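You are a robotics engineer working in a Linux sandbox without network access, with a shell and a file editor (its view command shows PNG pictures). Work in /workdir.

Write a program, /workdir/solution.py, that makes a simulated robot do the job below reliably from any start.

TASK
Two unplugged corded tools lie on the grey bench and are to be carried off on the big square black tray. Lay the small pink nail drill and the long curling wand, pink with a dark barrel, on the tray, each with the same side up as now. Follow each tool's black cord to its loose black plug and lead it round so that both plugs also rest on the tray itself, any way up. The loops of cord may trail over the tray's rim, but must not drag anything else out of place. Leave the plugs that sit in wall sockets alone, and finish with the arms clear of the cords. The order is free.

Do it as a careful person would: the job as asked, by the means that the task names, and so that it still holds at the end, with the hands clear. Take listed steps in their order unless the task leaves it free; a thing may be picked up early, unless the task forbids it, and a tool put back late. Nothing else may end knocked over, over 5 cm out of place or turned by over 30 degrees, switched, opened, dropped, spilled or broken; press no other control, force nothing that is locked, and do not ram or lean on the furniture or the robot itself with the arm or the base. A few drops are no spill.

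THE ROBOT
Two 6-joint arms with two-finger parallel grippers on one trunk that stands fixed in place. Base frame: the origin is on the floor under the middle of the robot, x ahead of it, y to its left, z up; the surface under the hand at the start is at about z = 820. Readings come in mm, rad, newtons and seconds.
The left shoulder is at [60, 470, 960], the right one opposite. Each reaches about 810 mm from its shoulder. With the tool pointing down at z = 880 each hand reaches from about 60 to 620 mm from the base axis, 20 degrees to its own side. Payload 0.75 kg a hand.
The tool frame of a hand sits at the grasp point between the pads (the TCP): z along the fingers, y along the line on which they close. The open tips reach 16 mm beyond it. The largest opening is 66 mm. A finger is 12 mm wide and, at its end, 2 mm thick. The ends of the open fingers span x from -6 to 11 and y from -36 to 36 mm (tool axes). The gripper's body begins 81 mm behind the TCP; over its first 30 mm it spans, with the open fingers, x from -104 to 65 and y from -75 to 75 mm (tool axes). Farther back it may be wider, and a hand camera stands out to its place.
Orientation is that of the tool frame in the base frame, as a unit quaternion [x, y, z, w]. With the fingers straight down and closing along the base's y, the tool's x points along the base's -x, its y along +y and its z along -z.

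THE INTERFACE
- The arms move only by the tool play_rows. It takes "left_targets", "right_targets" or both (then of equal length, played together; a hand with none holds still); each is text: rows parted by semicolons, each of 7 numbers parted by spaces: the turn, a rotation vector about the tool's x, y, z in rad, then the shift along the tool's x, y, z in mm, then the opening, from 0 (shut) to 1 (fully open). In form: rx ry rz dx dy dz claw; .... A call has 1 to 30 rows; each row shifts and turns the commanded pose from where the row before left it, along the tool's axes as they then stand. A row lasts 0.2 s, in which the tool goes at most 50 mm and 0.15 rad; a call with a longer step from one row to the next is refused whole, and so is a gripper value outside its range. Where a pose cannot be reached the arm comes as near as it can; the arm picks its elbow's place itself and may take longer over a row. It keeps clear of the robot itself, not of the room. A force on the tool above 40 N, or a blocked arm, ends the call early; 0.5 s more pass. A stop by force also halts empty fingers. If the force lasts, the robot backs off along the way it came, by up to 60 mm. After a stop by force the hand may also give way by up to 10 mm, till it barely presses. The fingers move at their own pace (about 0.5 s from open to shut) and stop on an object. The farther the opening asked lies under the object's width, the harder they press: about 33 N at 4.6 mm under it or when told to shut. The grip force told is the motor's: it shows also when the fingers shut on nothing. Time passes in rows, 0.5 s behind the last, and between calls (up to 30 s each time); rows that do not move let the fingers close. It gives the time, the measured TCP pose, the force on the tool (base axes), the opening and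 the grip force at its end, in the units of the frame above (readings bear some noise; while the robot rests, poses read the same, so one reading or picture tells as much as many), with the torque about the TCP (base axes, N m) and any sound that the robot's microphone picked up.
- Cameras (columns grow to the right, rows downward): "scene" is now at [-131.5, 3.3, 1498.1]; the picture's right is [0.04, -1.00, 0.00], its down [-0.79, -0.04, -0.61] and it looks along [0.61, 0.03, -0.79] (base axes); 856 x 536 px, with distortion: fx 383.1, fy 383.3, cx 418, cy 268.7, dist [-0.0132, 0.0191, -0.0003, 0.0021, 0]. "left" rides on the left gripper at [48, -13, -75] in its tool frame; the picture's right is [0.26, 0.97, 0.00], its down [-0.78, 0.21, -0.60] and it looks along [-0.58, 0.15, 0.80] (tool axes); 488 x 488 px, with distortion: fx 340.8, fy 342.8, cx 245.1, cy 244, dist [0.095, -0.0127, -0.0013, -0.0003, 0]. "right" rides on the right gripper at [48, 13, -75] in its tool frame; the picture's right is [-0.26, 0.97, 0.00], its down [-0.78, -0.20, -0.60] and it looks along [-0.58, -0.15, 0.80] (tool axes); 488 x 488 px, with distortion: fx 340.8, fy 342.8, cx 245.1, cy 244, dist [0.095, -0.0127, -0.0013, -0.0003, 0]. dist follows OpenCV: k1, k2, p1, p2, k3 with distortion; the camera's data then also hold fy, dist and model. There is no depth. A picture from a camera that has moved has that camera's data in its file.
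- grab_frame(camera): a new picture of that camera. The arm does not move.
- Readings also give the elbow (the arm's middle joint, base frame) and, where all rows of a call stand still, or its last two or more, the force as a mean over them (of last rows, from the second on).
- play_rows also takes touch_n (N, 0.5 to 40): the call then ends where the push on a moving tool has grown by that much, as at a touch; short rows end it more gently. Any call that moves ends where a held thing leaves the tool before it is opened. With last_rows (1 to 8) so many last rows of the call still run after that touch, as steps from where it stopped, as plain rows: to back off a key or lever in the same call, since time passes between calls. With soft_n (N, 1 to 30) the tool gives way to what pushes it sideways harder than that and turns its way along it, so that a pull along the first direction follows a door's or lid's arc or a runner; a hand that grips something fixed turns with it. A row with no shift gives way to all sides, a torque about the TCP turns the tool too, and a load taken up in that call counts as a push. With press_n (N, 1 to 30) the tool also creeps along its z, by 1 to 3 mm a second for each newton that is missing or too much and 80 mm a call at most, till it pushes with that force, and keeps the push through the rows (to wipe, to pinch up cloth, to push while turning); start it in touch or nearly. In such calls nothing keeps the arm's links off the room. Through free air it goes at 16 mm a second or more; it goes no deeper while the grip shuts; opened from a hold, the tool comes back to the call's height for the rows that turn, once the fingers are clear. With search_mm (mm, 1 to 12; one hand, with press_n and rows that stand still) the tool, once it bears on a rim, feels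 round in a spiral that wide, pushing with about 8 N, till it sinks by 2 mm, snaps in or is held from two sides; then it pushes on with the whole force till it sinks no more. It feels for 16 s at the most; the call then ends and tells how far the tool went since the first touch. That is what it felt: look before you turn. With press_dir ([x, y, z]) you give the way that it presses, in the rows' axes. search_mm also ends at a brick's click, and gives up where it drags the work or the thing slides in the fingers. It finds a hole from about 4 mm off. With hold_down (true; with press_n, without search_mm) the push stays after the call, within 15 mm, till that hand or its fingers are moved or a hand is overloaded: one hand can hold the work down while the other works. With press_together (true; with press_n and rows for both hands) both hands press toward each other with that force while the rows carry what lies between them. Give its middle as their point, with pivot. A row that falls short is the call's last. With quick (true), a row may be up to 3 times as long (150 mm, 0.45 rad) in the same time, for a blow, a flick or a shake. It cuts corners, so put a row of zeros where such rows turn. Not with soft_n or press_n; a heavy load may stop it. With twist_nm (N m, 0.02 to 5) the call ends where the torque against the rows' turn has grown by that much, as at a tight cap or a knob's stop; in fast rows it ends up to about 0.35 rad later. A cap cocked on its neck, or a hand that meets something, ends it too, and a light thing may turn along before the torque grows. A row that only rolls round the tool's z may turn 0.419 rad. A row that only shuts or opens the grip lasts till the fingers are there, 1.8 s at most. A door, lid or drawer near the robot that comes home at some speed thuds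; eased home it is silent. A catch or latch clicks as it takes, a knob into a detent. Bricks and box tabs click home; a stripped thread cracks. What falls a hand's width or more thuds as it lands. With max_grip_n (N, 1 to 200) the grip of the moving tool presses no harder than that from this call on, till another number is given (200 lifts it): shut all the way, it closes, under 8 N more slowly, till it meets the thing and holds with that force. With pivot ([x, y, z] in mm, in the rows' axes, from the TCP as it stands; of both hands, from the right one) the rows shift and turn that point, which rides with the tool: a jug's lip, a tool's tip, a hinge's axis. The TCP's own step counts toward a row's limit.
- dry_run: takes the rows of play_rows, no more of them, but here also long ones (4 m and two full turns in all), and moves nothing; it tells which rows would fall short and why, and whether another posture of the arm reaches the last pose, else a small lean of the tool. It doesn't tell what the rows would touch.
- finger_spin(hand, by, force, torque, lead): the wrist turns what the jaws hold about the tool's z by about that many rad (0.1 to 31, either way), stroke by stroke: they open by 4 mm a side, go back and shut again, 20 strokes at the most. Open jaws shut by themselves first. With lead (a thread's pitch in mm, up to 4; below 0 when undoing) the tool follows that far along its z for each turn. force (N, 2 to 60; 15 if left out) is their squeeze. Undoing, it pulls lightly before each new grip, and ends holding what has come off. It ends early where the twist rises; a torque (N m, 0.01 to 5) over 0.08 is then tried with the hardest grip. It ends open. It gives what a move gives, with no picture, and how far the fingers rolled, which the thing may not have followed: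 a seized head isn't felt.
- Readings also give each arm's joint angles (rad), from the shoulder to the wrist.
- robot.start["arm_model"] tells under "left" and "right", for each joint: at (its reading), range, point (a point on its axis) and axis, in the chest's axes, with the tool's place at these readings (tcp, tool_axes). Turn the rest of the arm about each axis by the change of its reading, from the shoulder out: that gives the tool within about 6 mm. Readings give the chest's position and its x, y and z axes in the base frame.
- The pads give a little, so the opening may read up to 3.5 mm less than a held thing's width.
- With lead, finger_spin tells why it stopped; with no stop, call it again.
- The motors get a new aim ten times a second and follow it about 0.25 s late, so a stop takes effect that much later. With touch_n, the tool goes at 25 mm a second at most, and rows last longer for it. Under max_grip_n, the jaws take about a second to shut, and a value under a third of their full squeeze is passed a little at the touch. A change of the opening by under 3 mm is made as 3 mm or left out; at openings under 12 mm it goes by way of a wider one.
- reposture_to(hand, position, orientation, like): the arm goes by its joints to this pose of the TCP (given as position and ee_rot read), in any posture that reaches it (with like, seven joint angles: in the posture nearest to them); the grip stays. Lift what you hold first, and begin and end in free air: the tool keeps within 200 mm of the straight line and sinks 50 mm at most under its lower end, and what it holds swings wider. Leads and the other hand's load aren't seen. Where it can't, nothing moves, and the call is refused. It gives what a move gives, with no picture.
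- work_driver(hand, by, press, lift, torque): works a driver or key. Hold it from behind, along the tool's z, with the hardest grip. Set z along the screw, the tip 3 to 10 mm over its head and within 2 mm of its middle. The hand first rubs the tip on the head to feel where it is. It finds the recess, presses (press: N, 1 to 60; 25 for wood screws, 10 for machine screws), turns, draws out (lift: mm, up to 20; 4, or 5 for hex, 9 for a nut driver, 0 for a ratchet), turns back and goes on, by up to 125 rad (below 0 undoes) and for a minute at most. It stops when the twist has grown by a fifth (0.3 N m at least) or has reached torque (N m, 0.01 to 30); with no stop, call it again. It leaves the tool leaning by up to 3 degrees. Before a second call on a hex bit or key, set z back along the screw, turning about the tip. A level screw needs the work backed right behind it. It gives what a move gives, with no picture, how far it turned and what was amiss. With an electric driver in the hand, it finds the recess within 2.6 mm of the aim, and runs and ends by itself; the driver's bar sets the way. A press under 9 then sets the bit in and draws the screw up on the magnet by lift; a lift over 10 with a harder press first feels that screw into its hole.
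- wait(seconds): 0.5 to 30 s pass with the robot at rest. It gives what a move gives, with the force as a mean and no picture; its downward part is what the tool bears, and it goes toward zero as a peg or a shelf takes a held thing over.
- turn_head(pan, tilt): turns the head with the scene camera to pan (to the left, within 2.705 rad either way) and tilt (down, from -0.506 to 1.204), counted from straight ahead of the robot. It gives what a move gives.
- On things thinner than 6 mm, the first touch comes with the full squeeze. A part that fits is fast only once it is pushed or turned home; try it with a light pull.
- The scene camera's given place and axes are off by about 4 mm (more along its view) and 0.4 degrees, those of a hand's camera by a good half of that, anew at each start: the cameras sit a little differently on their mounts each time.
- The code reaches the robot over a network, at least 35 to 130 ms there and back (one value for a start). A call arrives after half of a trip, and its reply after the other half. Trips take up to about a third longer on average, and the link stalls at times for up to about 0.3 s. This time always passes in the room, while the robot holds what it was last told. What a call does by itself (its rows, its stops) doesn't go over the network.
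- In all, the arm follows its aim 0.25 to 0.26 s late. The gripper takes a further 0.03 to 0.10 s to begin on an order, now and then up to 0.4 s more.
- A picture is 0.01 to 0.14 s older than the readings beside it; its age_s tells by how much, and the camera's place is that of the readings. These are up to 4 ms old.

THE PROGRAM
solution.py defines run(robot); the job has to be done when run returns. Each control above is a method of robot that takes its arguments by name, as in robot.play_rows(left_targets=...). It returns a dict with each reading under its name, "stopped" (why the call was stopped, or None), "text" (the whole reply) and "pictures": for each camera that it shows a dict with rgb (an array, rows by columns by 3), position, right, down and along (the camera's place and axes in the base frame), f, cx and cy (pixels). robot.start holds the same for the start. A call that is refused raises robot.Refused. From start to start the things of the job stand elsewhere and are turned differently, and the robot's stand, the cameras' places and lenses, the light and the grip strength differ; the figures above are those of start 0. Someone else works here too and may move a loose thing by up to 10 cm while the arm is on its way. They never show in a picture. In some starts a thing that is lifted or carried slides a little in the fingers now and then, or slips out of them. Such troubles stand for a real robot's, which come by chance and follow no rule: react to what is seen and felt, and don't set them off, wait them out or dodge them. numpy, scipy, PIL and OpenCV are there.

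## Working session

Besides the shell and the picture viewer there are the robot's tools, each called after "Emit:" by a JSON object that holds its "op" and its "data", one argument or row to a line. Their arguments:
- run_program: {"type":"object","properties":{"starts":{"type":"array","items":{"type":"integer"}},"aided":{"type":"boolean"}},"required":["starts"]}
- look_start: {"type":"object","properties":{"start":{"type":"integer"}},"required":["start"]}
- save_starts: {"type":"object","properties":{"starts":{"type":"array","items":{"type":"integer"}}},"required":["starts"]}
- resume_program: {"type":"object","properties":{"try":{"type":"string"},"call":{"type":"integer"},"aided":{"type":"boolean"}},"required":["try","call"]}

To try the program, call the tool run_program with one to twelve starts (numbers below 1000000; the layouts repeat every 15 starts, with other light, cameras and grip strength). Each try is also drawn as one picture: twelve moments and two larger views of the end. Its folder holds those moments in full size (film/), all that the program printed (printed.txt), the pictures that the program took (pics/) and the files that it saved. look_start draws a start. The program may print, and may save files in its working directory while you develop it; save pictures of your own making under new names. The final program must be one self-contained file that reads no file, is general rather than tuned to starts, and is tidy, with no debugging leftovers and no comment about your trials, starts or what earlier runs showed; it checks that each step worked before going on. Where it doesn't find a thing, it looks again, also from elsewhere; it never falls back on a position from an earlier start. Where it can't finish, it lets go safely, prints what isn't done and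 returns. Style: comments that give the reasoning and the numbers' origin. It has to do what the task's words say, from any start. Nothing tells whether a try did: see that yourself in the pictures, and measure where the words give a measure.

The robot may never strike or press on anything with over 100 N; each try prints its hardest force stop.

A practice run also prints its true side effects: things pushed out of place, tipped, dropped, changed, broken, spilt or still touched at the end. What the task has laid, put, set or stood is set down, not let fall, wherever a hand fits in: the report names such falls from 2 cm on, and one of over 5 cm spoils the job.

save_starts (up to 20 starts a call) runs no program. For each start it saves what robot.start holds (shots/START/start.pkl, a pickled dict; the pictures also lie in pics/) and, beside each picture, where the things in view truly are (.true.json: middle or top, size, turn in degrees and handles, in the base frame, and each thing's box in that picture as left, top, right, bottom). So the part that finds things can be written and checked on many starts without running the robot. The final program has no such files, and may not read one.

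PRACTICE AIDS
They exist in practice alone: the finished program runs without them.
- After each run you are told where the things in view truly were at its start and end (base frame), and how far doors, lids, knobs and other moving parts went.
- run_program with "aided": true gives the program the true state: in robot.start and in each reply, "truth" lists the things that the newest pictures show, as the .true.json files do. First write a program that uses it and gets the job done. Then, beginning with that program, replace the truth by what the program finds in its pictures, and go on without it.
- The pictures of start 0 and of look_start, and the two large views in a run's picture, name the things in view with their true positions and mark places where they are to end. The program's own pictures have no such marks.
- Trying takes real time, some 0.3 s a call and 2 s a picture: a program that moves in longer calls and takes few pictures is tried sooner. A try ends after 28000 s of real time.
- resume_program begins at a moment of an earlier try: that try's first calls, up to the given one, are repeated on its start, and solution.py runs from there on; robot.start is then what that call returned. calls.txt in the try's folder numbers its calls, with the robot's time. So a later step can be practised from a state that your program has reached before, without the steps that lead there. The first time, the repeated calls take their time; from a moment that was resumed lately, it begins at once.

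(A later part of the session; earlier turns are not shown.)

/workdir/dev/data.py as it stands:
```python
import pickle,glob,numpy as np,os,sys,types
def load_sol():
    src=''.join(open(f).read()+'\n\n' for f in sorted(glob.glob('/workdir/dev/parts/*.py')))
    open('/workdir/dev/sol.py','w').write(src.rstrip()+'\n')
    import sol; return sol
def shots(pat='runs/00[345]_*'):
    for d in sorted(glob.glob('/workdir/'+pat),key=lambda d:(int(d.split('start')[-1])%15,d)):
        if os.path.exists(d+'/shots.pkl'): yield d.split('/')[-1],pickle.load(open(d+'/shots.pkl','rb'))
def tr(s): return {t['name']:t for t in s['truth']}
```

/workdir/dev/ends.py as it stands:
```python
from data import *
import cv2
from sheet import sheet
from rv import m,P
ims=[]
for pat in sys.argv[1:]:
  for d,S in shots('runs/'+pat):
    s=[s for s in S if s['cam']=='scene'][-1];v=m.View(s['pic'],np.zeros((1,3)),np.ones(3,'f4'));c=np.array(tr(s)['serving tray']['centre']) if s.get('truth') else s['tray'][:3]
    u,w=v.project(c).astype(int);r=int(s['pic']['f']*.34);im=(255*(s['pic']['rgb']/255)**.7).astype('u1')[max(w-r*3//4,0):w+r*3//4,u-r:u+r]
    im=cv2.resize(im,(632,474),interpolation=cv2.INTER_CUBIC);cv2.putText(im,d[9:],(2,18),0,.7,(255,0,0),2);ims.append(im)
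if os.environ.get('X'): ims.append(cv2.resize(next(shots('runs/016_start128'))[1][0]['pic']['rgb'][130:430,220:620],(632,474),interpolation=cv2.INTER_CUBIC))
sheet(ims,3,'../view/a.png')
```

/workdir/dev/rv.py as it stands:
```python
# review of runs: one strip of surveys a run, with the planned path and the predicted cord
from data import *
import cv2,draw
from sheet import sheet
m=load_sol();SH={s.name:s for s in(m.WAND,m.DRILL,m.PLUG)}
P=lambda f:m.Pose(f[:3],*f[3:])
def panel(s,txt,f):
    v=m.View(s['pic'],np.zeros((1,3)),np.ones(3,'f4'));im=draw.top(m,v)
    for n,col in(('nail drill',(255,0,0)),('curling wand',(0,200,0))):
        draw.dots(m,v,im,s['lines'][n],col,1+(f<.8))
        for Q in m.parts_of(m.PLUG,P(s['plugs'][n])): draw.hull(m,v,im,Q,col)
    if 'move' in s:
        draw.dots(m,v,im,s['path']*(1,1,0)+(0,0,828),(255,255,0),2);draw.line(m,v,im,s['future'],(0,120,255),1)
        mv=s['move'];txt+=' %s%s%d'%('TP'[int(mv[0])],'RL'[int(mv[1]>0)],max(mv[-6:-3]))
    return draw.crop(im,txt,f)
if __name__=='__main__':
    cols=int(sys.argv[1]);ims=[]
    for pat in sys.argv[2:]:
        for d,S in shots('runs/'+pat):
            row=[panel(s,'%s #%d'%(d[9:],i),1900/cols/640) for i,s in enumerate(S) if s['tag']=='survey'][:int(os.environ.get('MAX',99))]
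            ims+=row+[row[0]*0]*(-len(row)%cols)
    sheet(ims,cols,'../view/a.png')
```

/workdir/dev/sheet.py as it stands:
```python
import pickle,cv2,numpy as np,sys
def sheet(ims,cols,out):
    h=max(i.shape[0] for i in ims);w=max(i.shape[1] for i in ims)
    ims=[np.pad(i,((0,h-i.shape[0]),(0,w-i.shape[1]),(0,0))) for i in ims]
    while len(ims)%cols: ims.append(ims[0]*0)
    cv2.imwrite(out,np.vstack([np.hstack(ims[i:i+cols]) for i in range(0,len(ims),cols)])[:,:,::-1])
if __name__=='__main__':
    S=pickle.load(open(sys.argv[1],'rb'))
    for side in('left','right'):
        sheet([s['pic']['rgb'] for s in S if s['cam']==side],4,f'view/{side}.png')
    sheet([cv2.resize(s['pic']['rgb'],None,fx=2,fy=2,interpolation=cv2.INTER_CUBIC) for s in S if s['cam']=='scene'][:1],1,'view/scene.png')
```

Emit:
{"op": "run_program", "data": {
  "starts": [182,185,186,187,188,194]
}}

```text
start 182: the program ran to its end; ended at 276 s after 84 calls; force stops 0; side effects: none; picture: runs/027_start182/film.png
truly, at the start (base frame, mm): nail drill middle [296.0, 354.0, 834.0], turned 163.0 degrees; serving tray middle [389.0, 96.0, 827.0], turned 102.0 degrees; curling wand middle [363.0, -347.0, 841.0], turned 162.0 degrees; curling wand plug middle [222.0, -385.0, 841.0], turned -50.0 degrees; nail drill plug middle [598.0, 341.0, 841.0], turned 130.0 degrees; nail drill switch middle [300.0, 353.0, 851.0], turned to -12.0 degrees (shut -12.0, open 12.0); nail drill bit middle [203.0, 382.0, 834.0], turned to 0.0 degrees (shut 0.0, open 360.0); nail drill cord middle [554.0, 224.0, 837.0]; colour mixer paddle middle [662.0, 205.0, 1083.0], turned to 0.0 degrees (shut 0.0, open 360.0); curling wand switch middle [342.0, -413.0, 865.0], turned to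 -12.0 degrees (shut -12.0, open 12.0); colour mixer switch middle [604.0, 143.0, 841.0], turned to -12.0 degrees (shut -12.0, open 12.0)
truly, at the end (base frame, mm): nail drill middle [370.0, 26.0, 838.0], turned 158.0 degrees; serving tray middle [389.0, 96.0, 827.0], turned 102.0 degrees; curling wand middle [373.0, 91.0, 845.0], turned -125.0 degrees; curling wand plug middle [342.0, -31.0, 841.0], turned 49.0 degrees; nail drill plug middle [458.0, 182.0, 845.0], turned -158.0 degrees; sectioning clip lever middle [480.0, 545.0, 832.0], turned to -0.0 degrees (shut 0.0, open 30.0); colour scale tare button middle [504.0, -430.0, 839.0], slid to -0.0 (shut 0.0, open 2.0); sectioning clip middle [480.0, 545.0, 821.0], turned -93.0 degrees; sectioning clip lever middle [508.0, 545.0, 832.0], turned to -0.0 degrees (shut 0.0, open 30.0); sectioning clip middle [508.0, 545.0, 821.0], turned -91.0 degrees; sectioning clip lever middle [480.0, 655.0, 832.0], turned to -0.0 degrees (shut 0.0, open 30.0); sectioning clip middle [480.0, 655.0, 821.0], turned -92.0 degrees; sectioning clip lever middle [508.0, 655.0, 832.0], turned to -0.0 degrees (shut 0.0, open 30.0); sectioning clip middle [508.0, 655.0, 821.0], turned -85.0 degrees; colour scale middle [590.0, -375.0, 829.0], turned -90.0 degrees; processing lamp middle [680.0, -635.0, 976.0], turned -90.0 degrees
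truly, parts that move: nail drill switch turns from -12 (shut) to 12 (open) degrees: -12 at the start, -12 to -11.9 on the way, -12 at the end; nail drill bit turns from 0 (shut) to 360 (open) degrees: 0 at the start, 0 to 0.1 on the way, 0.1 at the end; colour mixer paddle turns from 0 (shut) to 360 (open) degrees: 0 at the start, 0 to 0 on the way, -0 at the end; curling wand switch turns from -12 (shut) to 12 (open) degrees: -12 at the start, -12 to -12 on the way, -12 at the end; colour mixer switch turns from -12 (shut) to 12 (open) degrees: -12 at the start, -12 to -12 on the way, -12 at the end; sectioning clip lever turns from 0 (shut) to 30 (open) degrees: -0 at the start, -0 to -0 on the way, -0 at the end; sectioning clip lever turns from 0 (shut) to 30 (open) degrees: -0 at the start, -0 to -0 on the way, -0 at the end; sectioning clip lever turns from 0 (shut) to 30 (open) degrees: -0 at the start, -0 to -0 on the way, -0 at the end
Both tools and both plugs lie on the tray.

start 185: the program ran to its end; ended at 216 s after 78 calls; force stops 0; side effects: none; picture: runs/027_start185/film.png
truly, at the start (base frame, mm): nail drill middle [427.0, 368.0, 834.0], turned -37.0 degrees; serving tray middle [419.0, 10.0, 827.0], turned -20.0 degrees; curling wand middle [420.0, -231.0, 841.0], turned 91.0 degrees; curling wand plug middle [490.0, -398.0, 841.0], turned 72.0 degrees; nail drill plug middle [639.0, 341.0, 841.0], turned -18.0 degrees; curling wand switch middle [351.0, -232.0, 865.0], turned to -12.0 degrees (shut -12.0, open 12.0); curling wand cord middle [480.0, -214.0, 841.0]; nail drill switch middle [423.0, 369.0, 851.0], turned to -12.0 degrees (shut -12.0, open 12.0); nail drill bit middle [505.0, 310.0, 834.0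], turned to -0.0 degrees (shut 0.0, open 360.0); colour mixer switch middle [654.0, 93.0, 841.0], turned to -12.0 degrees (shut -12.0, open 12.0); colour mixer paddle middle [712.0, 155.0, 1083.0], turned to 0.0 degrees (shut 0.0, open 360.0); nail drill cord middle [488.0, 441.0, 827.0]
truly, at the end (base frame, mm): nail drill middle [361.0, 6.0, 838.0], turned -38.0 degrees; serving tray middle [419.0, 10.0, 827.0], turned -20.0 degrees; curling wand middle [433.0, 12.0, 845.0], turned 17.0 degrees; curling wand plug middle [389.0, -66.0, 845.0], turned 8.0 degrees; nail drill plug middle [536.0, 104.0, 840.0], turned 119.0 degrees; sectioning clip lever middle [531.0, 495.0, 832.0], turned to -0.0 degrees (shut 0.0, open 30.0); colour scale tare button middle [554.0, -480.0, 839.0], slid to -0.0 (shut 0.0, open 2.0); sectioning clip middle [531.0, 495.0, 821.0], turned -93.0 degrees; sectioning clip lever middle [558.0, 495.0, 832.0], turned to -0.0 degrees (shut 0.0, open 30.0); sectioning clip lever middle [530.0, 605.0, 832.0], turned to -0.0 degrees (shut 0.0, open 30.0); sectioning clip middle [558.0, 495.0, 821.0], turned -91.0 degrees; sectioning clip middle [530.0, 605.0, 821.0], turned -92.0 degrees; sectioning clip lever middle [558.0, 605.0, 832.0], turned to -0.0 degrees (shut 0.0, open 30.0); sectioning clip middle [558.0, 605.0, 821.0], turned -85.0 degrees; nail drill cord middle [432.0, 178.0, 848.0]; colour scale middle [640.0, -425.0, 829.0], turned -90.0 degrees
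truly, parts that move: curling wand switch turns from -12 (shut) to 12 (open) degrees: -12 at the start, -12 to -12 on the way, -12 at the end; nail drill switch turns from -12 (shut) to 12 (open) degrees: -12 at the start, -12 to -12 on the way, -12 at the end; nail drill bit turns from 0 (shut) to 360 (open) degrees: -0 at the start, -0 to -0 on the way, 0 at the end; colour mixer switch turns from -12 (shut) to 12 (open) degrees: -12 at the start, -12 to -12 on the way, -12 at the end; colour mixer paddle turns from 0 (shut) to 360 (open) degrees: 0 at the start, 0 to 0 on the way, 0 at the end; sectioning clip lever turns from 0 (shut) to 30 (open) degrees: -0 at the start, -0 to -0 on the way, -0 at the end; sectioning clip lever turns from 0 (shut) to 30 (open) degrees: -0 at the start, -0 to -0 on the way, -0 at the end; sectioning clip lever turns from 0 (shut) to 30 (open) degrees: -0 at the start, -0 to -0 on the way, -0 at the end
Both tools and both plugs lie on the tray.

start 186: the program ran to its end; ended at 218 s after 73 calls; force stops 0; side effects: none; picture: runs/027_start186/film.png
truly, at the start (base frame, mm): nail drill middle [399.0, 325.0, 834.0], turned -158.0 degrees; serving tray middle [363.0, 46.0, 827.0], turned -88.0 degrees; curling wand middle [494.0, -230.0, 841.0], turned 93.0 degrees; curling wand plug middle [454.0, -403.0, 841.0], turned 27.0 degrees; nail drill plug middle [654.0, 386.0, 841.0], turned 94.0 degrees; curling wand switch middle [425.0, -234.0, 865.0], turned to -12.0 degrees (shut -12.0, open 12.0); nail drill bit middle [308.0, 289.0, 834.0], turned to -0.0 degrees (shut 0.0, open 360.0); nail drill switch middle [402.0, 327.0, 851.0], turned to -12.0 degrees (shut -12.0, open 12.0); curling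 wand cord middle [296.0, -388.0, 818.0]; colour mixer switch middle [654.0, 143.0, 841.0], turned to -12.0 degrees (shut -12.0, open 12.0); nail drill cord middle [671.0, 205.0, 833.0]; colour mixer paddle middle [712.0, 205.0, 1083.0], turned to 0.0 degrees (shut 0.0, open 360.0); colour scale tare button middle [554.0, -430.0, 839.0], slid to -0.0 (shut 0.0, open 2.0); colour scale middle [640.0, -375.0, 829.0], turned -90.0 degrees
truly, at the end (base frame, mm): nail drill middle [279.0, 55.0, 840.0], turned -98.0 degrees; serving tray middle [363.0, 46.0, 827.0], turned -88.0 degrees; curling wand middle [400.0, 43.0, 845.0], turned 142.0 degrees; curling wand plug middle [449.0, -16.0, 845.0], turned 133.0 degrees; nail drill plug middle [379.0, 84.0, 840.0], turned -168.0 degrees; sectioning clip lever middle [530.0, 545.0, 832.0], turned to -0.0 degrees (shut 0.0, open 30.0); colour scale tare button middle [554.0, -430.0, 839.0], slid to -0.0 (shut 0.0, open 2.0); sectioning clip middle [530.0, 545.0, 821.0], turned -93.0 degrees; sectioning clip lever middle [558.0, 545.0, 832.0], turned to -0.0 degrees (shut 0.0, open 30.0); sectioning clip middle [558.0, 545.0, 821.0], turned -91.0 degrees; sectioning clip lever middle [530.0, 655.0, 832.0], turned to -0.0 degrees (shut 0.0, open 30.0); sectioning clip middle [530.0, 655.0, 821.0], turned -92.0 degrees; sectioning clip lever middle [558.0, 655.0, 832.0], turned to -0.0 degrees (shut 0.0, open 30.0); sectioning clip middle [558.0, 655.0, 821.0], turned -85.0 degrees; colour scale middle [640.0, -375.0, 829.0], turned -90.0 degrees; curling wand cord middle [429.0, -127.0, 840.0]
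truly, parts that move: curling wand switch turns from -12 (shut) to 12 (open) degrees: -12 at the start, -12 to -12 on the way, -12 at the end; nail drill bit turns from 0 (shut) to 360 (open) degrees: -0 at the start, -0 to -0 on the way, 0 at the end; nail drill switch turns from -12 (shut) to 12 (open) degrees: -12 at the start, -12 to -12 on the way, -12 at the end; colour mixer switch turns from -12 (shut) to 12 (open) degrees: -12 at the start, -12 to -12 on the way, -12 at the end; colour mixer paddle turns from 0 (shut) to 360 (open) degrees: 0 at the start, 0 to 0 on the way, -0 at the end; colour scale tare button slides from 0 (shut) to 2 (open) mm: -0 at the start, -0 to -0 on the way, -0 at the end; sectioning clip lever turns from 0 (shut) to 30 (open) degrees: -0 at the start, -0 to -0 on the way, -0 at the end; sectioning clip lever turns from 0 (shut) to 30 (open) degrees: -0 at the start, -0 to -0 on the way, -0 at the end
Both tools and both plugs lie on the tray.

start 187: the program ran to its end; ended at 921 s after 242 calls; force stops 1, the hardest at 51 N; side effects: tea tray was pushed out of place; picture: runs/027_start187/film.png
truly, at the start (base frame, mm): nail drill middle [394.0, 388.0, 834.0], turned -164.0 degrees; serving tray middle [399.0, 112.0, 827.0], turned 9.0 degrees; curling wand middle [360.0, -282.0, 841.0], turned 52.0 degrees; curling wand plug middle [377.0, -443.0, 841.0], turned 115.0 degrees; nail drill plug middle [543.0, 421.0, 841.0], turned 73.0 degrees; curling wand switch middle [306.0, -239.0, 865.0], turned to -12.0 degrees (shut -12.0, open 12.0); curling wand cord middle [444.0, -192.0, 829.0]; nail drill bit middle [300.0, 361.0, 834.0], turned to -0.0 degrees (shut 0.0, open 360.0); nail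 drill switch middle [397.0, 390.0, 851.0], turned to -12.0 degrees (shut -12.0, open 12.0); nail drill cord middle [592.0, 250.0, 839.0]; colour mixer paddle middle [712.0, 205.0, 1083.0], turned to 0.0 degrees (shut 0.0, open 360.0); colour mixer switch middle [654.0, 143.0, 841.0], turned to -12.0 degrees (shut -12.0, open 12.0); colour scale tare button middle [554.0, -430.0, 839.0], slid to -0.0 (shut 0.0, open 2.0); colour scale middle [640.0, -375.0, 829.0], turned -90.0 degrees
truly, at the end (base frame, mm): nail drill middle [518.0, -25.0, 844.0], turned -90.0 degrees; serving tray middle [449.0, -67.0, 827.0], turned -9.0 degrees; curling wand middle [437.0, -67.0, 848.0], turned 26.0 degrees; curling wand plug middle [370.0, -42.0, 851.0], turned 94.0 degrees; nail drill plug middle [451.0, 44.0, 852.0], turned 171.0 degrees; colour scale tare button middle [554.0, -430.0, 839.0], slid to -0.0 (shut 0.0, open 2.0); sectioning clip lever middle [530.0, 545.0, 832.0], turned to -0.0 degrees (shut 0.0, open 30.0); sectioning clip middle [530.0, 545.0, 821.0], turned -93.0 degrees; sectioning clip lever middle [558.0, 545.0, 832.0], turned to -0.0 degrees (shut 0.0, open 30.0); sectioning clip middle [558.0, 545.0, 821.0], turned -91.0 degrees; sectioning clip lever middle [530.0, 655.0, 832.0], turned to -0.0 degrees (shut 0.0, open 30.0); sectioning clip middle [530.0, 655.0, 821.0], turned -92.0 degrees; sectioning clip lever middle [558.0, 655.0, 832.0], turned to -0.0 degrees (shut 0.0, open 30.0); sectioning clip middle [558.0, 655.0, 821.0], turned -85.0 degrees; curling wand cord middle [449.0, -163.0, 835.0]; colour scale middle [640.0, -375.0, 829.0], turned -90.0 degrees
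truly, parts that move: curling wand switch turns from -12 (shut) to 12 (open) degrees: -12 at the start, -12 to -12 on the way, -12 at the end; nail drill bit turns from 0 (shut) to 360 (open) degrees: -0 at the start, -0 to -0 on the way, 0 at the end; nail drill switch turns from -12 (shut) to 12 (open) degrees: -12 at the start, -12 to -12 on the way, -12 at the end; colour mixer paddle turns from 0 (shut) to 360 (open) degrees: 0 at the start, 0 to 0 on the way, 0 at the end; colour mixer switch turns from -12 (shut) to 12 (open) degrees: -12 at the start, -12 to -12 on the way, -12 at the end; colour scale tare button slides from 0 (shut) to 2 (open) mm: -0 at the start, -0 to -0 on the way, -0 at the end; sectioning clip lever turns from 0 (shut) to 30 (open) degrees: -0 at the start, -0 to -0 on the way, -0 at the end; sectioning clip lever turns from 0 (shut) to 30 (open) degrees: -0 at the start, -0 to -0 on the way, -0 at the end
Both tools and both plugs lie on the tray.

start 188: the program ran to its end; ended at 280 s after 86 calls; force stops 0; side effects: none; picture: runs/027_start188/film.png
truly, at the start (base frame, mm): nail drill middle [367.0, 238.0, 834.0], turned -11.0 degrees; serving tray middle [420.0, 0.0, 827.0], turned 0.0 degrees; curling wand middle [357.0, -197.0, 841.0], turned -91.0 degrees; curling wand plug middle [466.0, -303.0, 841.0], turned -171.0 degrees; nail drill plug middle [613.0, 338.0, 841.0], turned -135.0 degrees; nail drill switch middle [363.0, 238.0, 851.0], turned to -12.0 degrees (shut -12.0, open 12.0); curling wand switch middle [426.0, -199.0, 865.0], turned to -12.0 degrees (shut -12.0, open 12.0); nail drill bit middle [462.0, 219.0, 834.0], turned to 0.0 degrees (shut 0.0, open 360.0); colour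 mixer paddle middle [662.0, 155.0, 1083.0], turned to 0.0 degrees (shut 0.0, open 360.0); colour mixer switch middle [604.0, 93.0, 841.0], turned to -12.0 degrees (shut -12.0, open 12.0)
truly, at the end (base frame, mm): nail drill middle [446.0, 106.0, 838.0], turned 7.0 degrees; serving tray middle [420.0, 0.0, 827.0], turned 0.0 degrees; curling wand middle [409.0, -3.0, 845.0], turned -141.0 degrees; curling wand plug middle [397.0, -79.0, 851.0], turned -169.0 degrees; nail drill plug middle [325.0, 13.0, 845.0], turned -178.0 degrees; sectioning clip lever middle [480.0, 493.0, 832.0], turned to -0.0 degrees (shut 0.0, open 30.0); colour scale tare button middle [504.0, -480.0, 839.0], slid to -0.0 (shut 0.0, open 2.0); sectioning clip middle [480.0, 494.0, 821.0], turned -93.0 degrees; sectioning clip lever middle [467.0, 590.0, 832.0], turned to -0.0 degrees (shut 0.0, open 30.0); sectioning clip lever middle [508.0, 495.0, 832.0], turned to -0.0 degrees (shut 0.0, open 30.0); sectioning clip middle [467.0, 590.0, 821.0], turned -96.0 degrees; sectioning clip middle [508.0, 495.0, 821.0], turned -91.0 degrees; nail drill cord middle [346.0, 258.0, 838.0]; sectioning clip lever middle [491.0, 593.0, 832.0], turned to -0.0 degrees (shut 0.0, open 30.0); sectioning clip middle [491.0, 593.0, 821.0], turned -94.0 degrees; colour scale middle [590.0, -425.0, 829.0], turned -90.0 degrees
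truly, parts that move: nail drill switch turns from -12 (shut) to 12 (open) degrees: -12 at the start, -12 to -12 on the way, -12 at the end; curling wand switch turns from -12 (shut) to 12 (open) degrees: -12 at the start, -12 to -12 on the way, -12 at the end; nail drill bit turns from 0 (shut) to 360 (open) degrees: 0 at the start, 0 to 1.5 on the way, 1.5 at the end; colour mixer paddle turns from 0 (shut) to 360 (open) degrees: 0 at the start, 0 to 0 on the way, 0 at the end; colour mixer switch turns from -12 (shut) to 12 (open) degrees: -12 at the start, -12 to -12 on the way, -12 at the end; sectioning clip lever turns from 0 (shut) to 30 (open) degrees: -0 at the start, -0 to -0 on the way, -0 at the end; sectioning clip lever turns from 0 (shut) to 30 (open) degrees: -0 at the start, -0 to -0 on the way, -0 at the end; sectioning clip lever turns from 0 (shut) to 30 (open) degrees: -0 at the start, -0 to -0 on the way, -0 at the end
Both tools and both plugs lie on the tray.

start 194: the program ran to its end; ended at 342 s after 98 calls; force stops 0; side effects: none; picture: runs/027_start194/film.png
truly, at the start (base frame, mm): nail drill middle [353.0, 254.0, 834.0], turned 105.0 degrees; serving tray middle [470.0, 0.0, 827.0], turned 0.0 degrees; curling wand middle [508.0, -273.0, 841.0], turned -84.0 degrees; curling wand plug middle [469.0, -438.0, 841.0], turned 67.0 degrees; nail drill plug middle [544.0, 376.0, 841.0], turned -113.0 degrees; nail drill switch middle [354.0, 251.0, 851.0], turned to -12.0 degrees (shut -12.0, open 12.0); curling wand switch middle [577.0, -266.0, 865.0], turned to -12.0 degrees (shut -12.0, open 12.0); nail drill bit middle [328.0, 348.0, 834.0], turned to -0.0 degrees (shut 0.0, open 360.0); nail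 drill cord middle [271.0, 364.0, 796.0]; colour mixer switch middle [654.0, 93.0, 841.0], turned to -12.0 degrees (shut -12.0, open 12.0); colour scale tare button middle [554.0, -480.0, 839.0], slid to -0.0 (shut 0.0, open 2.0); colour mixer paddle middle [712.0, 155.0, 1083.0], turned to 0.0 degrees (shut 0.0, open 360.0); colour scale middle [640.0, -425.0, 829.0], turned -90.0 degrees; developer pump middle [812.0, -245.0, 1023.0], slid to -0.0 (shut 0.0, open 14.0)
truly, at the end (base frame, mm): nail drill middle [455.0, 107.0, 838.0], turned 10.0 degrees; serving tray middle [470.0, 0.0, 827.0], turned 0.0 degrees; curling wand middle [456.0, -12.0, 845.0], turned -136.0 degrees; curling wand plug middle [476.0, 44.0, 840.0], turned -31.0 degrees; nail drill plug middle [569.0, 67.0, 845.0], turned -174.0 degrees; sectioning clip lever middle [530.0, 495.0, 832.0], turned to -0.0 degrees (shut 0.0, open 30.0); nail drill cord middle [448.0, 295.0, 834.0]; sectioning clip middle [530.0, 495.0, 821.0], turned -93.0 degrees; colour scale tare button middle [553.0, -479.0, 839.0], slid to -0.0 (shut 0.0, open 2.0); sectioning clip lever middle [558.0, 495.0, 832.0], turned to -0.0 degrees (shut 0.0, open 30.0); sectioning clip lever middle [530.0, 605.0, 832.0], turned to -0.0 degrees (shut 0.0, open 30.0); sectioning clip middle [558.0, 495.0, 821.0], turned -91.0 degrees; sectioning clip middle [530.0, 605.0, 821.0], turned -92.0 degrees; sectioning clip lever middle [558.0, 605.0, 832.0], turned to -0.0 degrees (shut 0.0, open 30.0); sectioning clip middle [558.0, 605.0, 821.0], turned -85.0 degrees; curling wand cord middle [416.0, -171.0, 836.0]
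truly, parts that move: nail drill switch turns from -12 (shut) to 12 (open) degrees: -12 at the start, -12 to -12 on the way, -12 at the end; curling wand switch turns from -12 (shut) to 12 (open) degrees: -12 at the start, -12 to -12 on the way, -12 at the end; nail drill bit turns from 0 (shut) to 360 (open) degrees: -0 at the start, -182.2 to -0 on the way, -182.2 at the end; colour mixer switch turns from -12 (shut) to 12 (open) degrees: -12 at the start, -12 to -12 on the way, -12 at the end; colour scale tare button slides from 0 (shut) to 2 (open) mm: -0 at the start, -0 to -0 on the way, -0 at the end; colour mixer paddle turns from 0 (shut) to 360 (open) degrees: 0 at the start, 0 to 0 on the way, 0 at the end; developer pump slides from 0 (shut) to 14 (open) mm: -0 at the start, -0 to -0 on the way, -0 at the end; sectioning clip lever turns from 0 (shut) to 30 (open) degrees: -0 at the start, -0 to -0 on the way, -0 at the end
Both tools and both plugs lie on the tray.
```

```bash
cd /workdir/dev; python ev.py '027*'; python ends.py '027*'; cp ../view/a.png ../view/b.png;  for s in 187; do echo == $s; cut -c1-120 ../runs/027_start$s/log.txt | grep "^SURVEY\|^PLAN\|NO GR\|landed\|STOP\|tray shift" | tr '\n' '|' | sed 's/SURVEY/\nS/g'; echo; done; MAX=16 python rv.py 4 '027_start187'
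```

```text
182 moves 4 nograsp 0 stop 1 |
185 moves 4 nograsp 1 stop 0 |
186 moves 4 nograsp 0 stop 0 |
187 moves 10 nograsp 5 stop 3 |
188 moves 4 nograsp 0 stop 1 |
194 moves 5 nograsp 0 stop 0 |
== 187

S 0 ('curl', 0, 0, 244) ('nail', 0, 0, 448)|PLAN curling wand 12.38 |tray shift [-1.  0.  0.] 0.01|landed -2.45 [0. 0. 0.]|
S 6 ('curl', 0, 1, 244) ('nail', 0, 0, 444)|PLAN curling wand 7.54 |tray shift [-1.  0.  0.] 0.00|landed 20.93 [0. 0. 0.]|STOPPED|
S 14 ('curl', 0, 1, 456) ('nail', 0, 0, 448)|PLAN curling wand 10.40 |NO GRASP|
S 16 ('curl', 0, 1, 448) ('nail', 0, 0, 448)|PLAN curling wand 11.54 |tray shift [0. 0. 0.] 0.00|landed 0.56 [0. 0. 0.]|
S 20 ('curl', 0, 1, 264) ('nail', 0, 0, 448)|PLAN curling wand 11.08 |tray shift [0. 0. 0.] 0.00|landed -1.55 [0. 0. 0.]|
S 24 ('curl', 0, 0, 212) ('nail', 0, 0, 444)|PLAN curling wand 6.70 |NO GRASP|
S 26 ('curl', 0, 1, 212) ('nail', 0, 0, 448)|PLAN curling wand 10.52 |tray shift [ 0. 13.  0.] -0.02|landed 10.78 [0. 0. 0.]|
S 33 ('curl', 1, 0, 248) ('nail', 0, 0, 448)|PLAN curling wand 7.63 |NO GRASP|
S 35 ('curl', 1, 0, 228) ('nail', 0, 0, 448)|PLAN curling wand 8.51 |tray shift [  14. -156.    0.] -0.08|STOP|landed 4.95 [0. 0. 0.]|
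S 43 ('curl', 0, 0, 248) ('nail', 0, 0, 444)|PLAN curling wand 16.38 |NO GRASP|
S 45 ('curl', 0, 0, 248) ('nail', 0, 0, 448)|PLAN curling wand 19.48 |STOPPED|
S 48 ('curl', 0, 0, 252) ('nail', 0, 0, 448)|PLAN curling wand 17.69 |NO GRASP|
S 50 ('curl', 0, 0, 248) ('nail', 0, 0, 444)|PLAN curling wand 21.59 |tray shift [ 3. -1.  0.] 0.01|landed 0.56 [0. 0. 0.]|
S 55 ('curl', 1, 0, 324) ('nail', 0, 0, 444)|PLAN curling wand 7.23 |tray shift [-2.  0.  0.] 0.00|landed 3.89 [0. 0. 0.]|
S 59 ('curl', 1, 1, 392) ('nail', 0, 0, 444)|PLAN nail drill 6.93 |tray shift [-1.  0.  0.] 0.00|landed 1.07 [0. 0. 0.]|
S 63 ('curl', 1, 1, 392) ('nail', 0, 1, 440)|PLAN nail drill 4.13 |tray shift [0. 0. 0.] 0.00|landed 4.64 [0. 0. 0.]|
S 67 ('curl', 1, 1, 396) ('nail', 1, 1, 504)|
```

View /workdir/view/b.png

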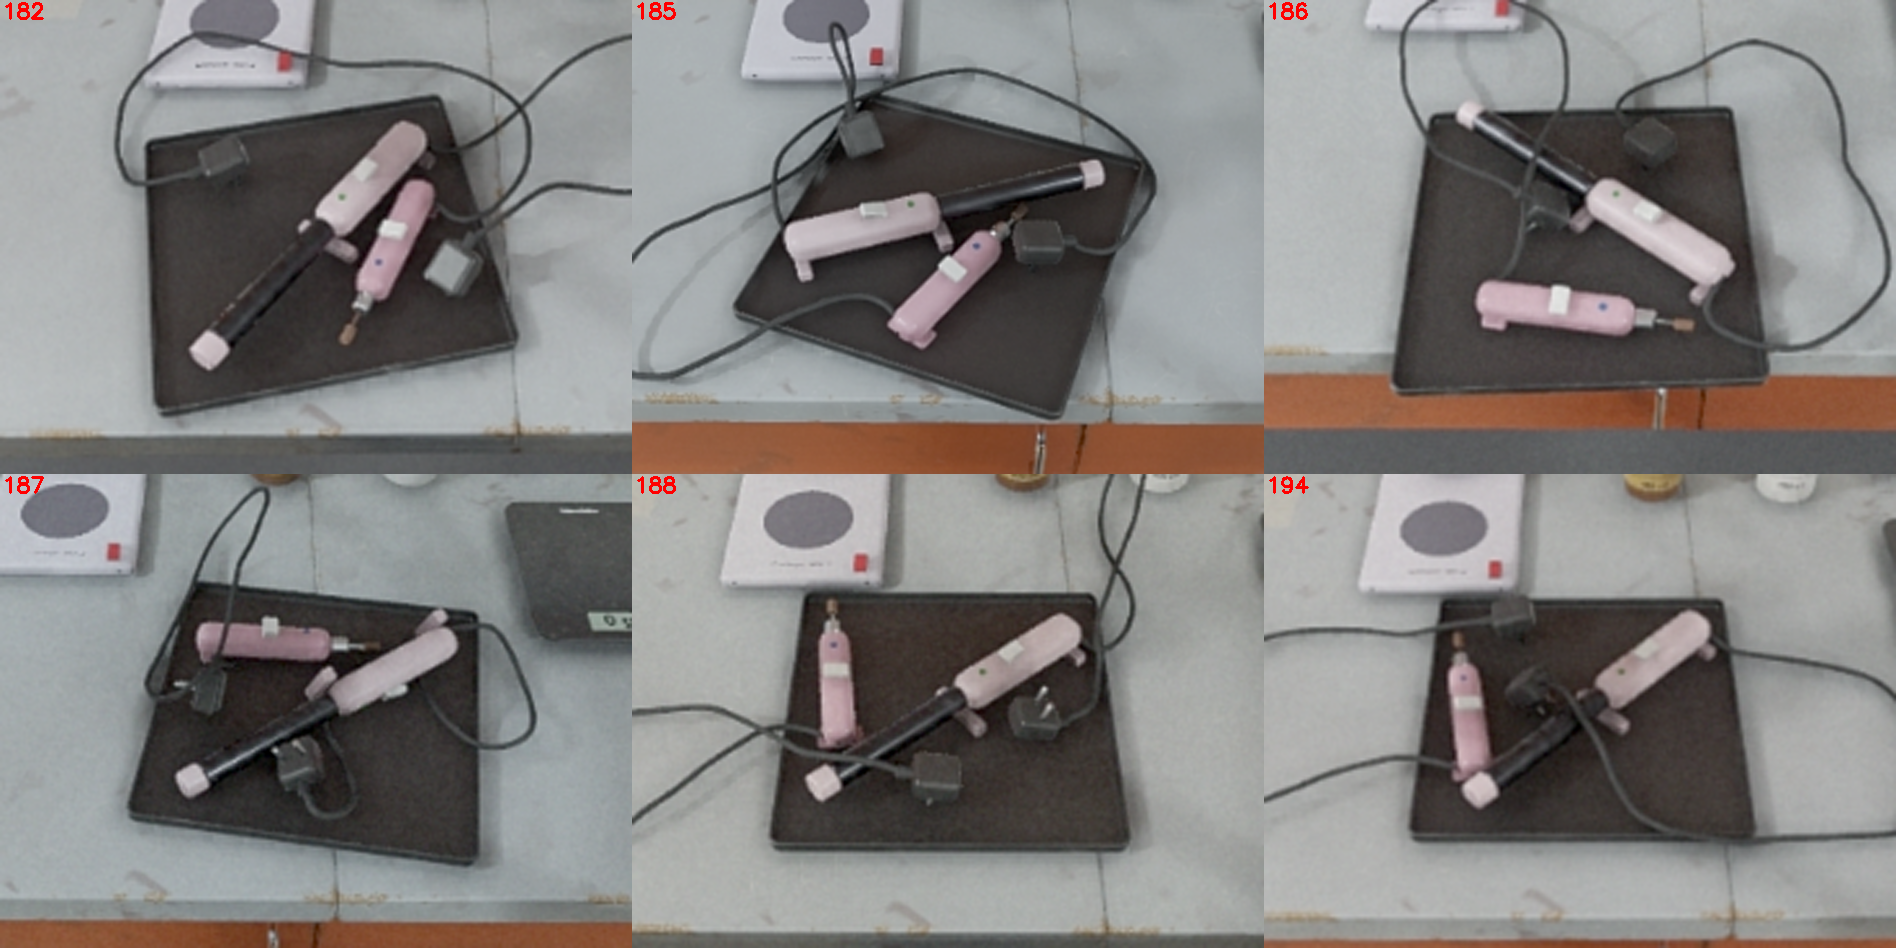

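View /workdir/view/a.png

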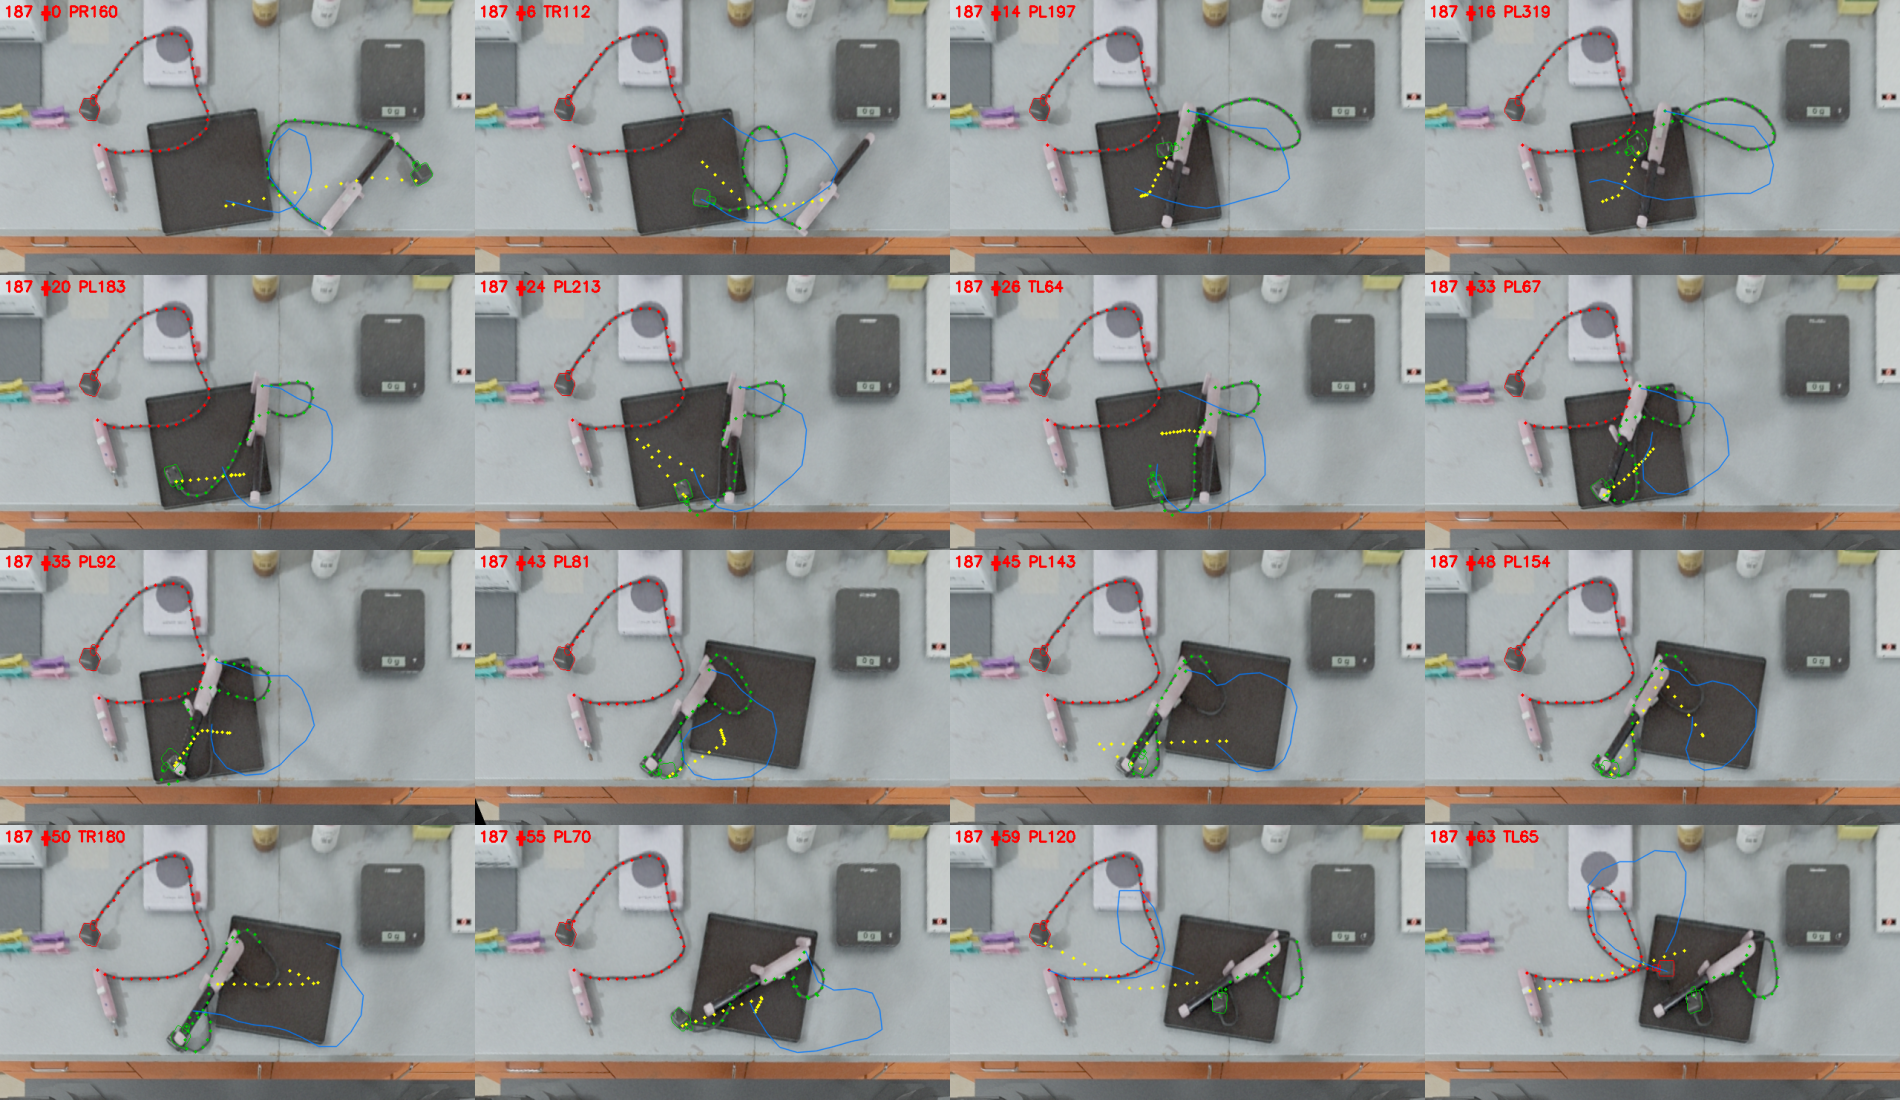

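```bash
cd /workdir/dev && for s in 182 188; do grep -B4 -A1 "STOP" ../runs/027_start$s/log.txt | sed 's/ q \[[^]]*\]//' | cut -c1-190; done; grep -m1 -B3 -A3 "STOP" ../runs/027_start187/log.txt | cut -c1-230; cat parts/60_model.py; cat why.py
```

```text
close 16 nail drill [ 4.4 -0.  -2.5] 0.00 0.00 match 0.81
    left 210.00 [308. 355. 835.] [ 3.5 -4.8  6.3] F [2.4, -2.0, 8.9] w 66.10 
    left 211.20 [308. 355. 835.] [ 3.8 -4.2  5.3] F [4.9, -3.0, 10.0] w 27.50 
    left 214.10 [386.  18. 891.] [-78.5 332.7  66.2] F [-2.6, -0.2, -2.3] w 0.00 stopped in row 9 (left hand): the held thing left the tool; the commanded pose is now the measured one
STOP
    left 215.20 [308. 351. 957.] [0. 0. 0.] F [-2.5, -0.7, -1.9] w 0.00 
close 12 nail drill [-2.4  1.4  0.5] 0.00 0.00 match 0.90
    left 159.00 [336. 247. 836.] [ 2.8 -5.4  6.9] F [1.0, -3.1, 7.3] w 66.00 
    left 160.30 [336. 247. 836.] [ 3.2 -4.8  6.3] F [1.9, -3.9, 6.8] w 27.80 
    left 162.80 [413. 104. 891.] [-85.1 119.8  16.9] F [3.6, -4.5, 2.4] w 0.00 stopped in row 7 (left hand): the held thing left the tool; the commanded pose is now the measured one
STOP
    left 163.80 [328. 224. 908.] [-0.4  0.5  0.1] F [-3.0, 3.5, -2.0] w 0.00 
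landed 20.93 [0. 0. 0.]
    right 125.30 [442. 103. 876.] [ -5.2 -20.5  35.4] F [-7.5, -12.2, -1.6] w 33.70 q [ 0.98  1.12  0.    0.26 -0.02  1.36  1.47] 
    right 126.70 [447. 124. 815.] [ -9.7 -35.9  71.4] F [-1.8, -4.5, 3.3] w 33.70 q [ 0.98  1.18  0.    0.22 -0.02  1.34  1.48] 
STOPPED
    right 128.50 [438.  88. 840.] [ 5.6  9.9 46.8] F [11.3, 16.0, 26.4] w 33.70 q [ 0.98  1.07  0.    0.46 -0.02  1.12  1.48] 
    right 129.60 [438.  88. 840.] [ 5.   7.4 30.8] F [-8.8, -13.0, 11.4] w 49.00 q [ 0.98  1.09  0.    0.47 -0.02  1.12  1.48] 
    right 131.60 [422.  67. 968.] [ -0.7   1.5 -21.2] F [17.9, 25.4, 2.3] w 49.70 q [ 0.99  0.75  0.    0.89 -0.02  0.97  1.49] 
# ---------------------------------------------------------------- the cord's model

LINKS = 16              # about 55 mm each; the last one is the plug
BENDING_LENGTH = 185.0  # the cube root of stiffness over weight per length
FRICTION = 0.45
PLUG_FRICTION = 0.22    # a plug tumbles over its pins sooner than it would slide
PLUG_WEIGHT = 1100.0    # forces are counted in mm of cord that weigh as much
ROOT_STIFFNESS = 3.0    # of the joint in the tool, against the others
MEMORY = 0.8            # how far a cord strives back to the shape in which it first lay


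def skew(v):
    matrix = np.zeros(v.shape + (3,), v.dtype)
    matrix[..., [2, 0, 1], [1, 2, 0]] = v
    return matrix - matrix.swapaxes(-1, -2)


def small_turn(v):
    """Like turn(), for short vectors, and much quicker (Cayley's formula)."""
    half = skew(v / 2)
    return np.eye(3, dtype=v.dtype) + (half + half @ half) * (2 / (1 + (v * v).sum(-1) / 4))[..., None, None]


def turn_between(start, end):
    """The rotation vectors, in the base frame, that take one set of frames to another."""
    m = end @ np.ascontiguousarray(start.swapaxes(-1, -2))
    sine = (m - m.swapaxes(-1, -2))[..., [2, 0, 1], [1, 2, 0]]
    size = length(sine) + 1e-6
    return sine * (np.arctan2(size, m[..., 0, 0] + m[..., 1, 1] + m[..., 2, 2] - 1) / size)[..., None]


class Cords:
    """Many copies of one cord: a chain of springy links, fixed in its tool, that sags,
    slides on the bench with friction and catches under the scale's plate. Each
    link's frame has x along it."""

    FIELDS = ("root", "root_axes", "frames", "rest", "stuck", "load", "tension", "stiffness", "friction",
              "beside", "shove")
    CHAIN = 2 * np.eye(LINKS) - np.eye(LINKS, k=1) - np.eye(LINKS, k=-1)
    MOVED_BY = np.kron(np.tri(LINKS), np.ones((3, 3))).astype(np.float32)

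    def __init__(self, shape, pose, points):
        """One cord, at ease as it runs through these points, the last being the plug's middle."""
        self.root, self.root_axes = pose.place(shape.anchor), pose.axes
        steps = np.diff(np.vstack([self.root, points]), axis=0)
        link = length(steps[:-1]).mean()
        self.lengths = np.float32(length(steps))
        self.weights = np.float32([link] * (LINKS - 1) + [PLUG_WEIGHT])
        self.radii = np.float32([CORD_RADIUS] * (LINKS - 2) + [PLUG.rest - 4] * 2)
        self.frames = turn_z(heading(steps)) @ turn(np.outer(np.arcsin(unit(steps)[:, 2]), (0, -1, 0)))
        self.rest = np.vstack([pose.axes[None], self.frames[:-1]]).swapaxes(1, 2) @ self.frames
        self.stuck, self.load, self.tension = points[:, :2], self.weights, self.weights
        self.stiffness, self.friction = BENDING_LENGTH ** 3 / link, [FRICTION] * (LINKS - 2) + [PLUG_FRICTION] * 2
        self.beside = np.zeros(LINKS)   # which nodes are beside the scale, not above it
        self.shove = 0.0                # the force on the scale
        for name in Cords.FIELDS:
            setattr(self, name, np.float32([getattr(self, name)]))

    def take(self, index):
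        """Copies of the cords with these indices."""
        other = copy.copy(self)
        for name in self.FIELDS:
            setattr(other, name, getattr(self, name)[np.asarray(index)])
        return other

    def nodes(self):
        return self.root[:, None] + np.cumsum(self.lengths[:, None] * self.frames[..., 0], 1)

    def moments(self):
        """The moment with which each joint turns the link after it."""
        eased = np.concatenate([self.root_axes[:, None], self.frames[:, :-1]], 1) @ self.rest
        moments = self.stiffness[:, None, None] * turn_between(self.frames, eased)
        moments[:, 0] *= ROOT_STIFFNESS
        return moments

    def energy(self):
        """What the cords' bends have stored."""
        return (self.moments() ** 2).sum((1, 2)) / (2 * self.stiffness)

    def settle(self, ground, plug=None, pull=None):
        """Let the cords come to rest, by a few Newton steps on the links' turns.

        `plug` holds the plugs' (positions, axes) while they are in the hand. `pull` ties
        the nodes to where they stick with springs this stiff, in place of friction.
        """
        count, eye = len(self.root), np.eye(3, dtype=np.float32)
        chain = self.CHAIN.copy()
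        chain[-1, -1] = 1 if plug is None else 31
        chain[0, 0] = 1 + ROOT_STIFFNESS
        springs = self.stiffness[:, None, None] * np.kron(chain + 0.02 * np.eye(LINKS), eye).astype(np.float32)
        for _ in range(4):
            tangents = self.frames[..., 0]
            arms, nodes = self.lengths[:, None] * tangents, self.nodes()
            moments = self.moments()
            torques = moments.copy()
            torques[:, :-1] -= moments[:, 1:]

            # Each node is held along three directions: away from the scale, by its side and by
            # friction; along that side, by friction; and off the ground.
            floor, slope_x, slope_y, out_x, out_y, offset = np.moveaxis(ground[cell_of(nodes)], -1, 0)
            ways = np.stack([out_x, out_y, 0 * floor, -out_y, out_x, 0 * floor,
                             -slope_x, -slope_y, 0 * floor + 1], -1).reshape(count, LINKS, 3, 3)
            apart, underside = out_x * nodes[..., 0] + out_y * nodes[..., 1] + offset, nodes[..., 2] - self.radii
            # The plate overhangs, so a node that has come against the side can't slip off upward.
            low = underside < (BENCH_Z + SCALE_TOP) / 2
            self.beside = np.where(self.beside, low | (apart < 10), low & (apart > 0))
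            gap = underside - np.where((apart < 0) & ~self.beside, SCALE_TOP, floor) - 1
            side = np.float32(120) * (self.beside & (apart < self.radii))
            slip = nodes[..., :2] - self.stuck
            firm = np.empty_like(nodes)
            firm[..., :2] = (self.friction * self.load / np.maximum(length(slip), 2)
                             if pull is None else pull)[..., None]
            firm[..., 2] = self.weights / (1 + np.maximum(gap, 0))
            pushes = -firm * np.dstack([(ways[..., :2, :2] @ slip[..., None])[..., 0], np.minimum(gap, 0)])
            firm[..., 0] += side
            pushes[..., 0] += side * (self.radii - apart)
            if plug is not None:
                ways[:, -1], firm[:, -1] = eye, 500
                pushes[:, -1] = 500 * (plug[0] - nodes[:, -1])
                torques[:, -1] += 30 * self.stiffness[:, None] * turn_between(self.frames[:, -1], plug[1])

            levers = skew(arms).reshape(count, -1, 3)
            torques += np.cross(arms, self.carried(pushes, ways))
            slopes = ways.reshape(count, -1, 3) @ levers.swapaxes(1, 2) * self.MOVED_BY
            system = slopes.swapaxes(1, 2) @ (slopes * (firm + 0.1).reshape(count, -1, 1)) + springs
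            swing = (self.tension * self.lengths)[..., None, None] * (
                eye - tangents[..., None] * tangents[..., None, :])     # a taut link resists turning
            np.einsum("biaic->biac", system.reshape(count, LINKS, 3, LINKS, 3))[...] += swing
            step = np.linalg.solve(system, torques.reshape(count, -1, 1))
            pushes -= firm * (slopes @ step).reshape(firm.shape)
            self.load = 0.5 * self.load + 0.5 * np.where(gap < 3, pushes[..., 2], 0).clip(0, 3 * self.weights)
            self.tension = length(self.carried(pushes, ways))
            step *= 0.5 / np.maximum(np.abs(step).max(1, keepdims=True), 0.5)
            self.frames = small_turn(step.reshape(arms.shape)) @ self.frames
        self.shove = length(((pushes[..., 0].clip(0) * (side > 0))[..., None] * ways[:, :, 0])[:, :-1].sum(1))
        if pull is None:
            slip = self.nodes()[..., :2] - self.stuck
            self.stuck = self.stuck + slip * (1 - 2 / np.maximum(length(slip), 2))[..., None]

    def carried(self, pushes, ways):
        """The force that each link passes on."""
        forces = (pushes[..., None, :] @ ways)[..., 0, :]
        forces[..., 2] -= self.weights
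        return np.cumsum(forces[:, ::-1], 1)[:, ::-1]
import sys,linecache,collections,numpy as np
def why(m,P,plan,least=.3):
    """cost of a plan by source line"""
    acc=collections.OrderedDict()
    def val(fr):
        L=fr.f_locals
        if fr.f_code.co_name=='advance': return float(L['futures'].cost[0])
        return float(np.ravel(L['cost'])[0]) if 'cost' in L else 0.
    def tracer(fr,ev,arg):
        if fr.f_code.co_name not in('advance','hand_cost','goal_cost','final_cost','resting_cost','release_cost'): return None
        st=[val(fr),fr.f_lineno]
        def local(fr,ev,arg):
            v=val(fr) if ev=='line' or fr.f_code.co_name=='advance' else float(np.ravel(arg)[0])
            src=linecache.getline(fr.f_code.co_filename,st[1]).strip()
            if np.isfinite(v):
                if v!=st[0] and '_cost(' not in src:
                    k=(step,fr.f_code.co_name[:4]+':'+(src.split('=',1)[-1].strip()[:34] if ev=='line' else 'rest'));acc[k]=acc.get(k,0)+v-st[0]
                st[0]=v
            st[1]=fr.f_lineno;return local
        return local
    f=P.now.take([0]);sys.settrace(tracer)
    for step,mv in enumerate(plan): P.advance(f,int(mv[0]),mv[None])
    step=9;t=P.total(f);sys.settrace(None)
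    return '%.1f miss %s '%(t[0],P.missing(f)[0])+'; '.join('%d %s=%.1f'%(k[0],k[1],v) for k,v in acc.items() if abs(v)>least)
```

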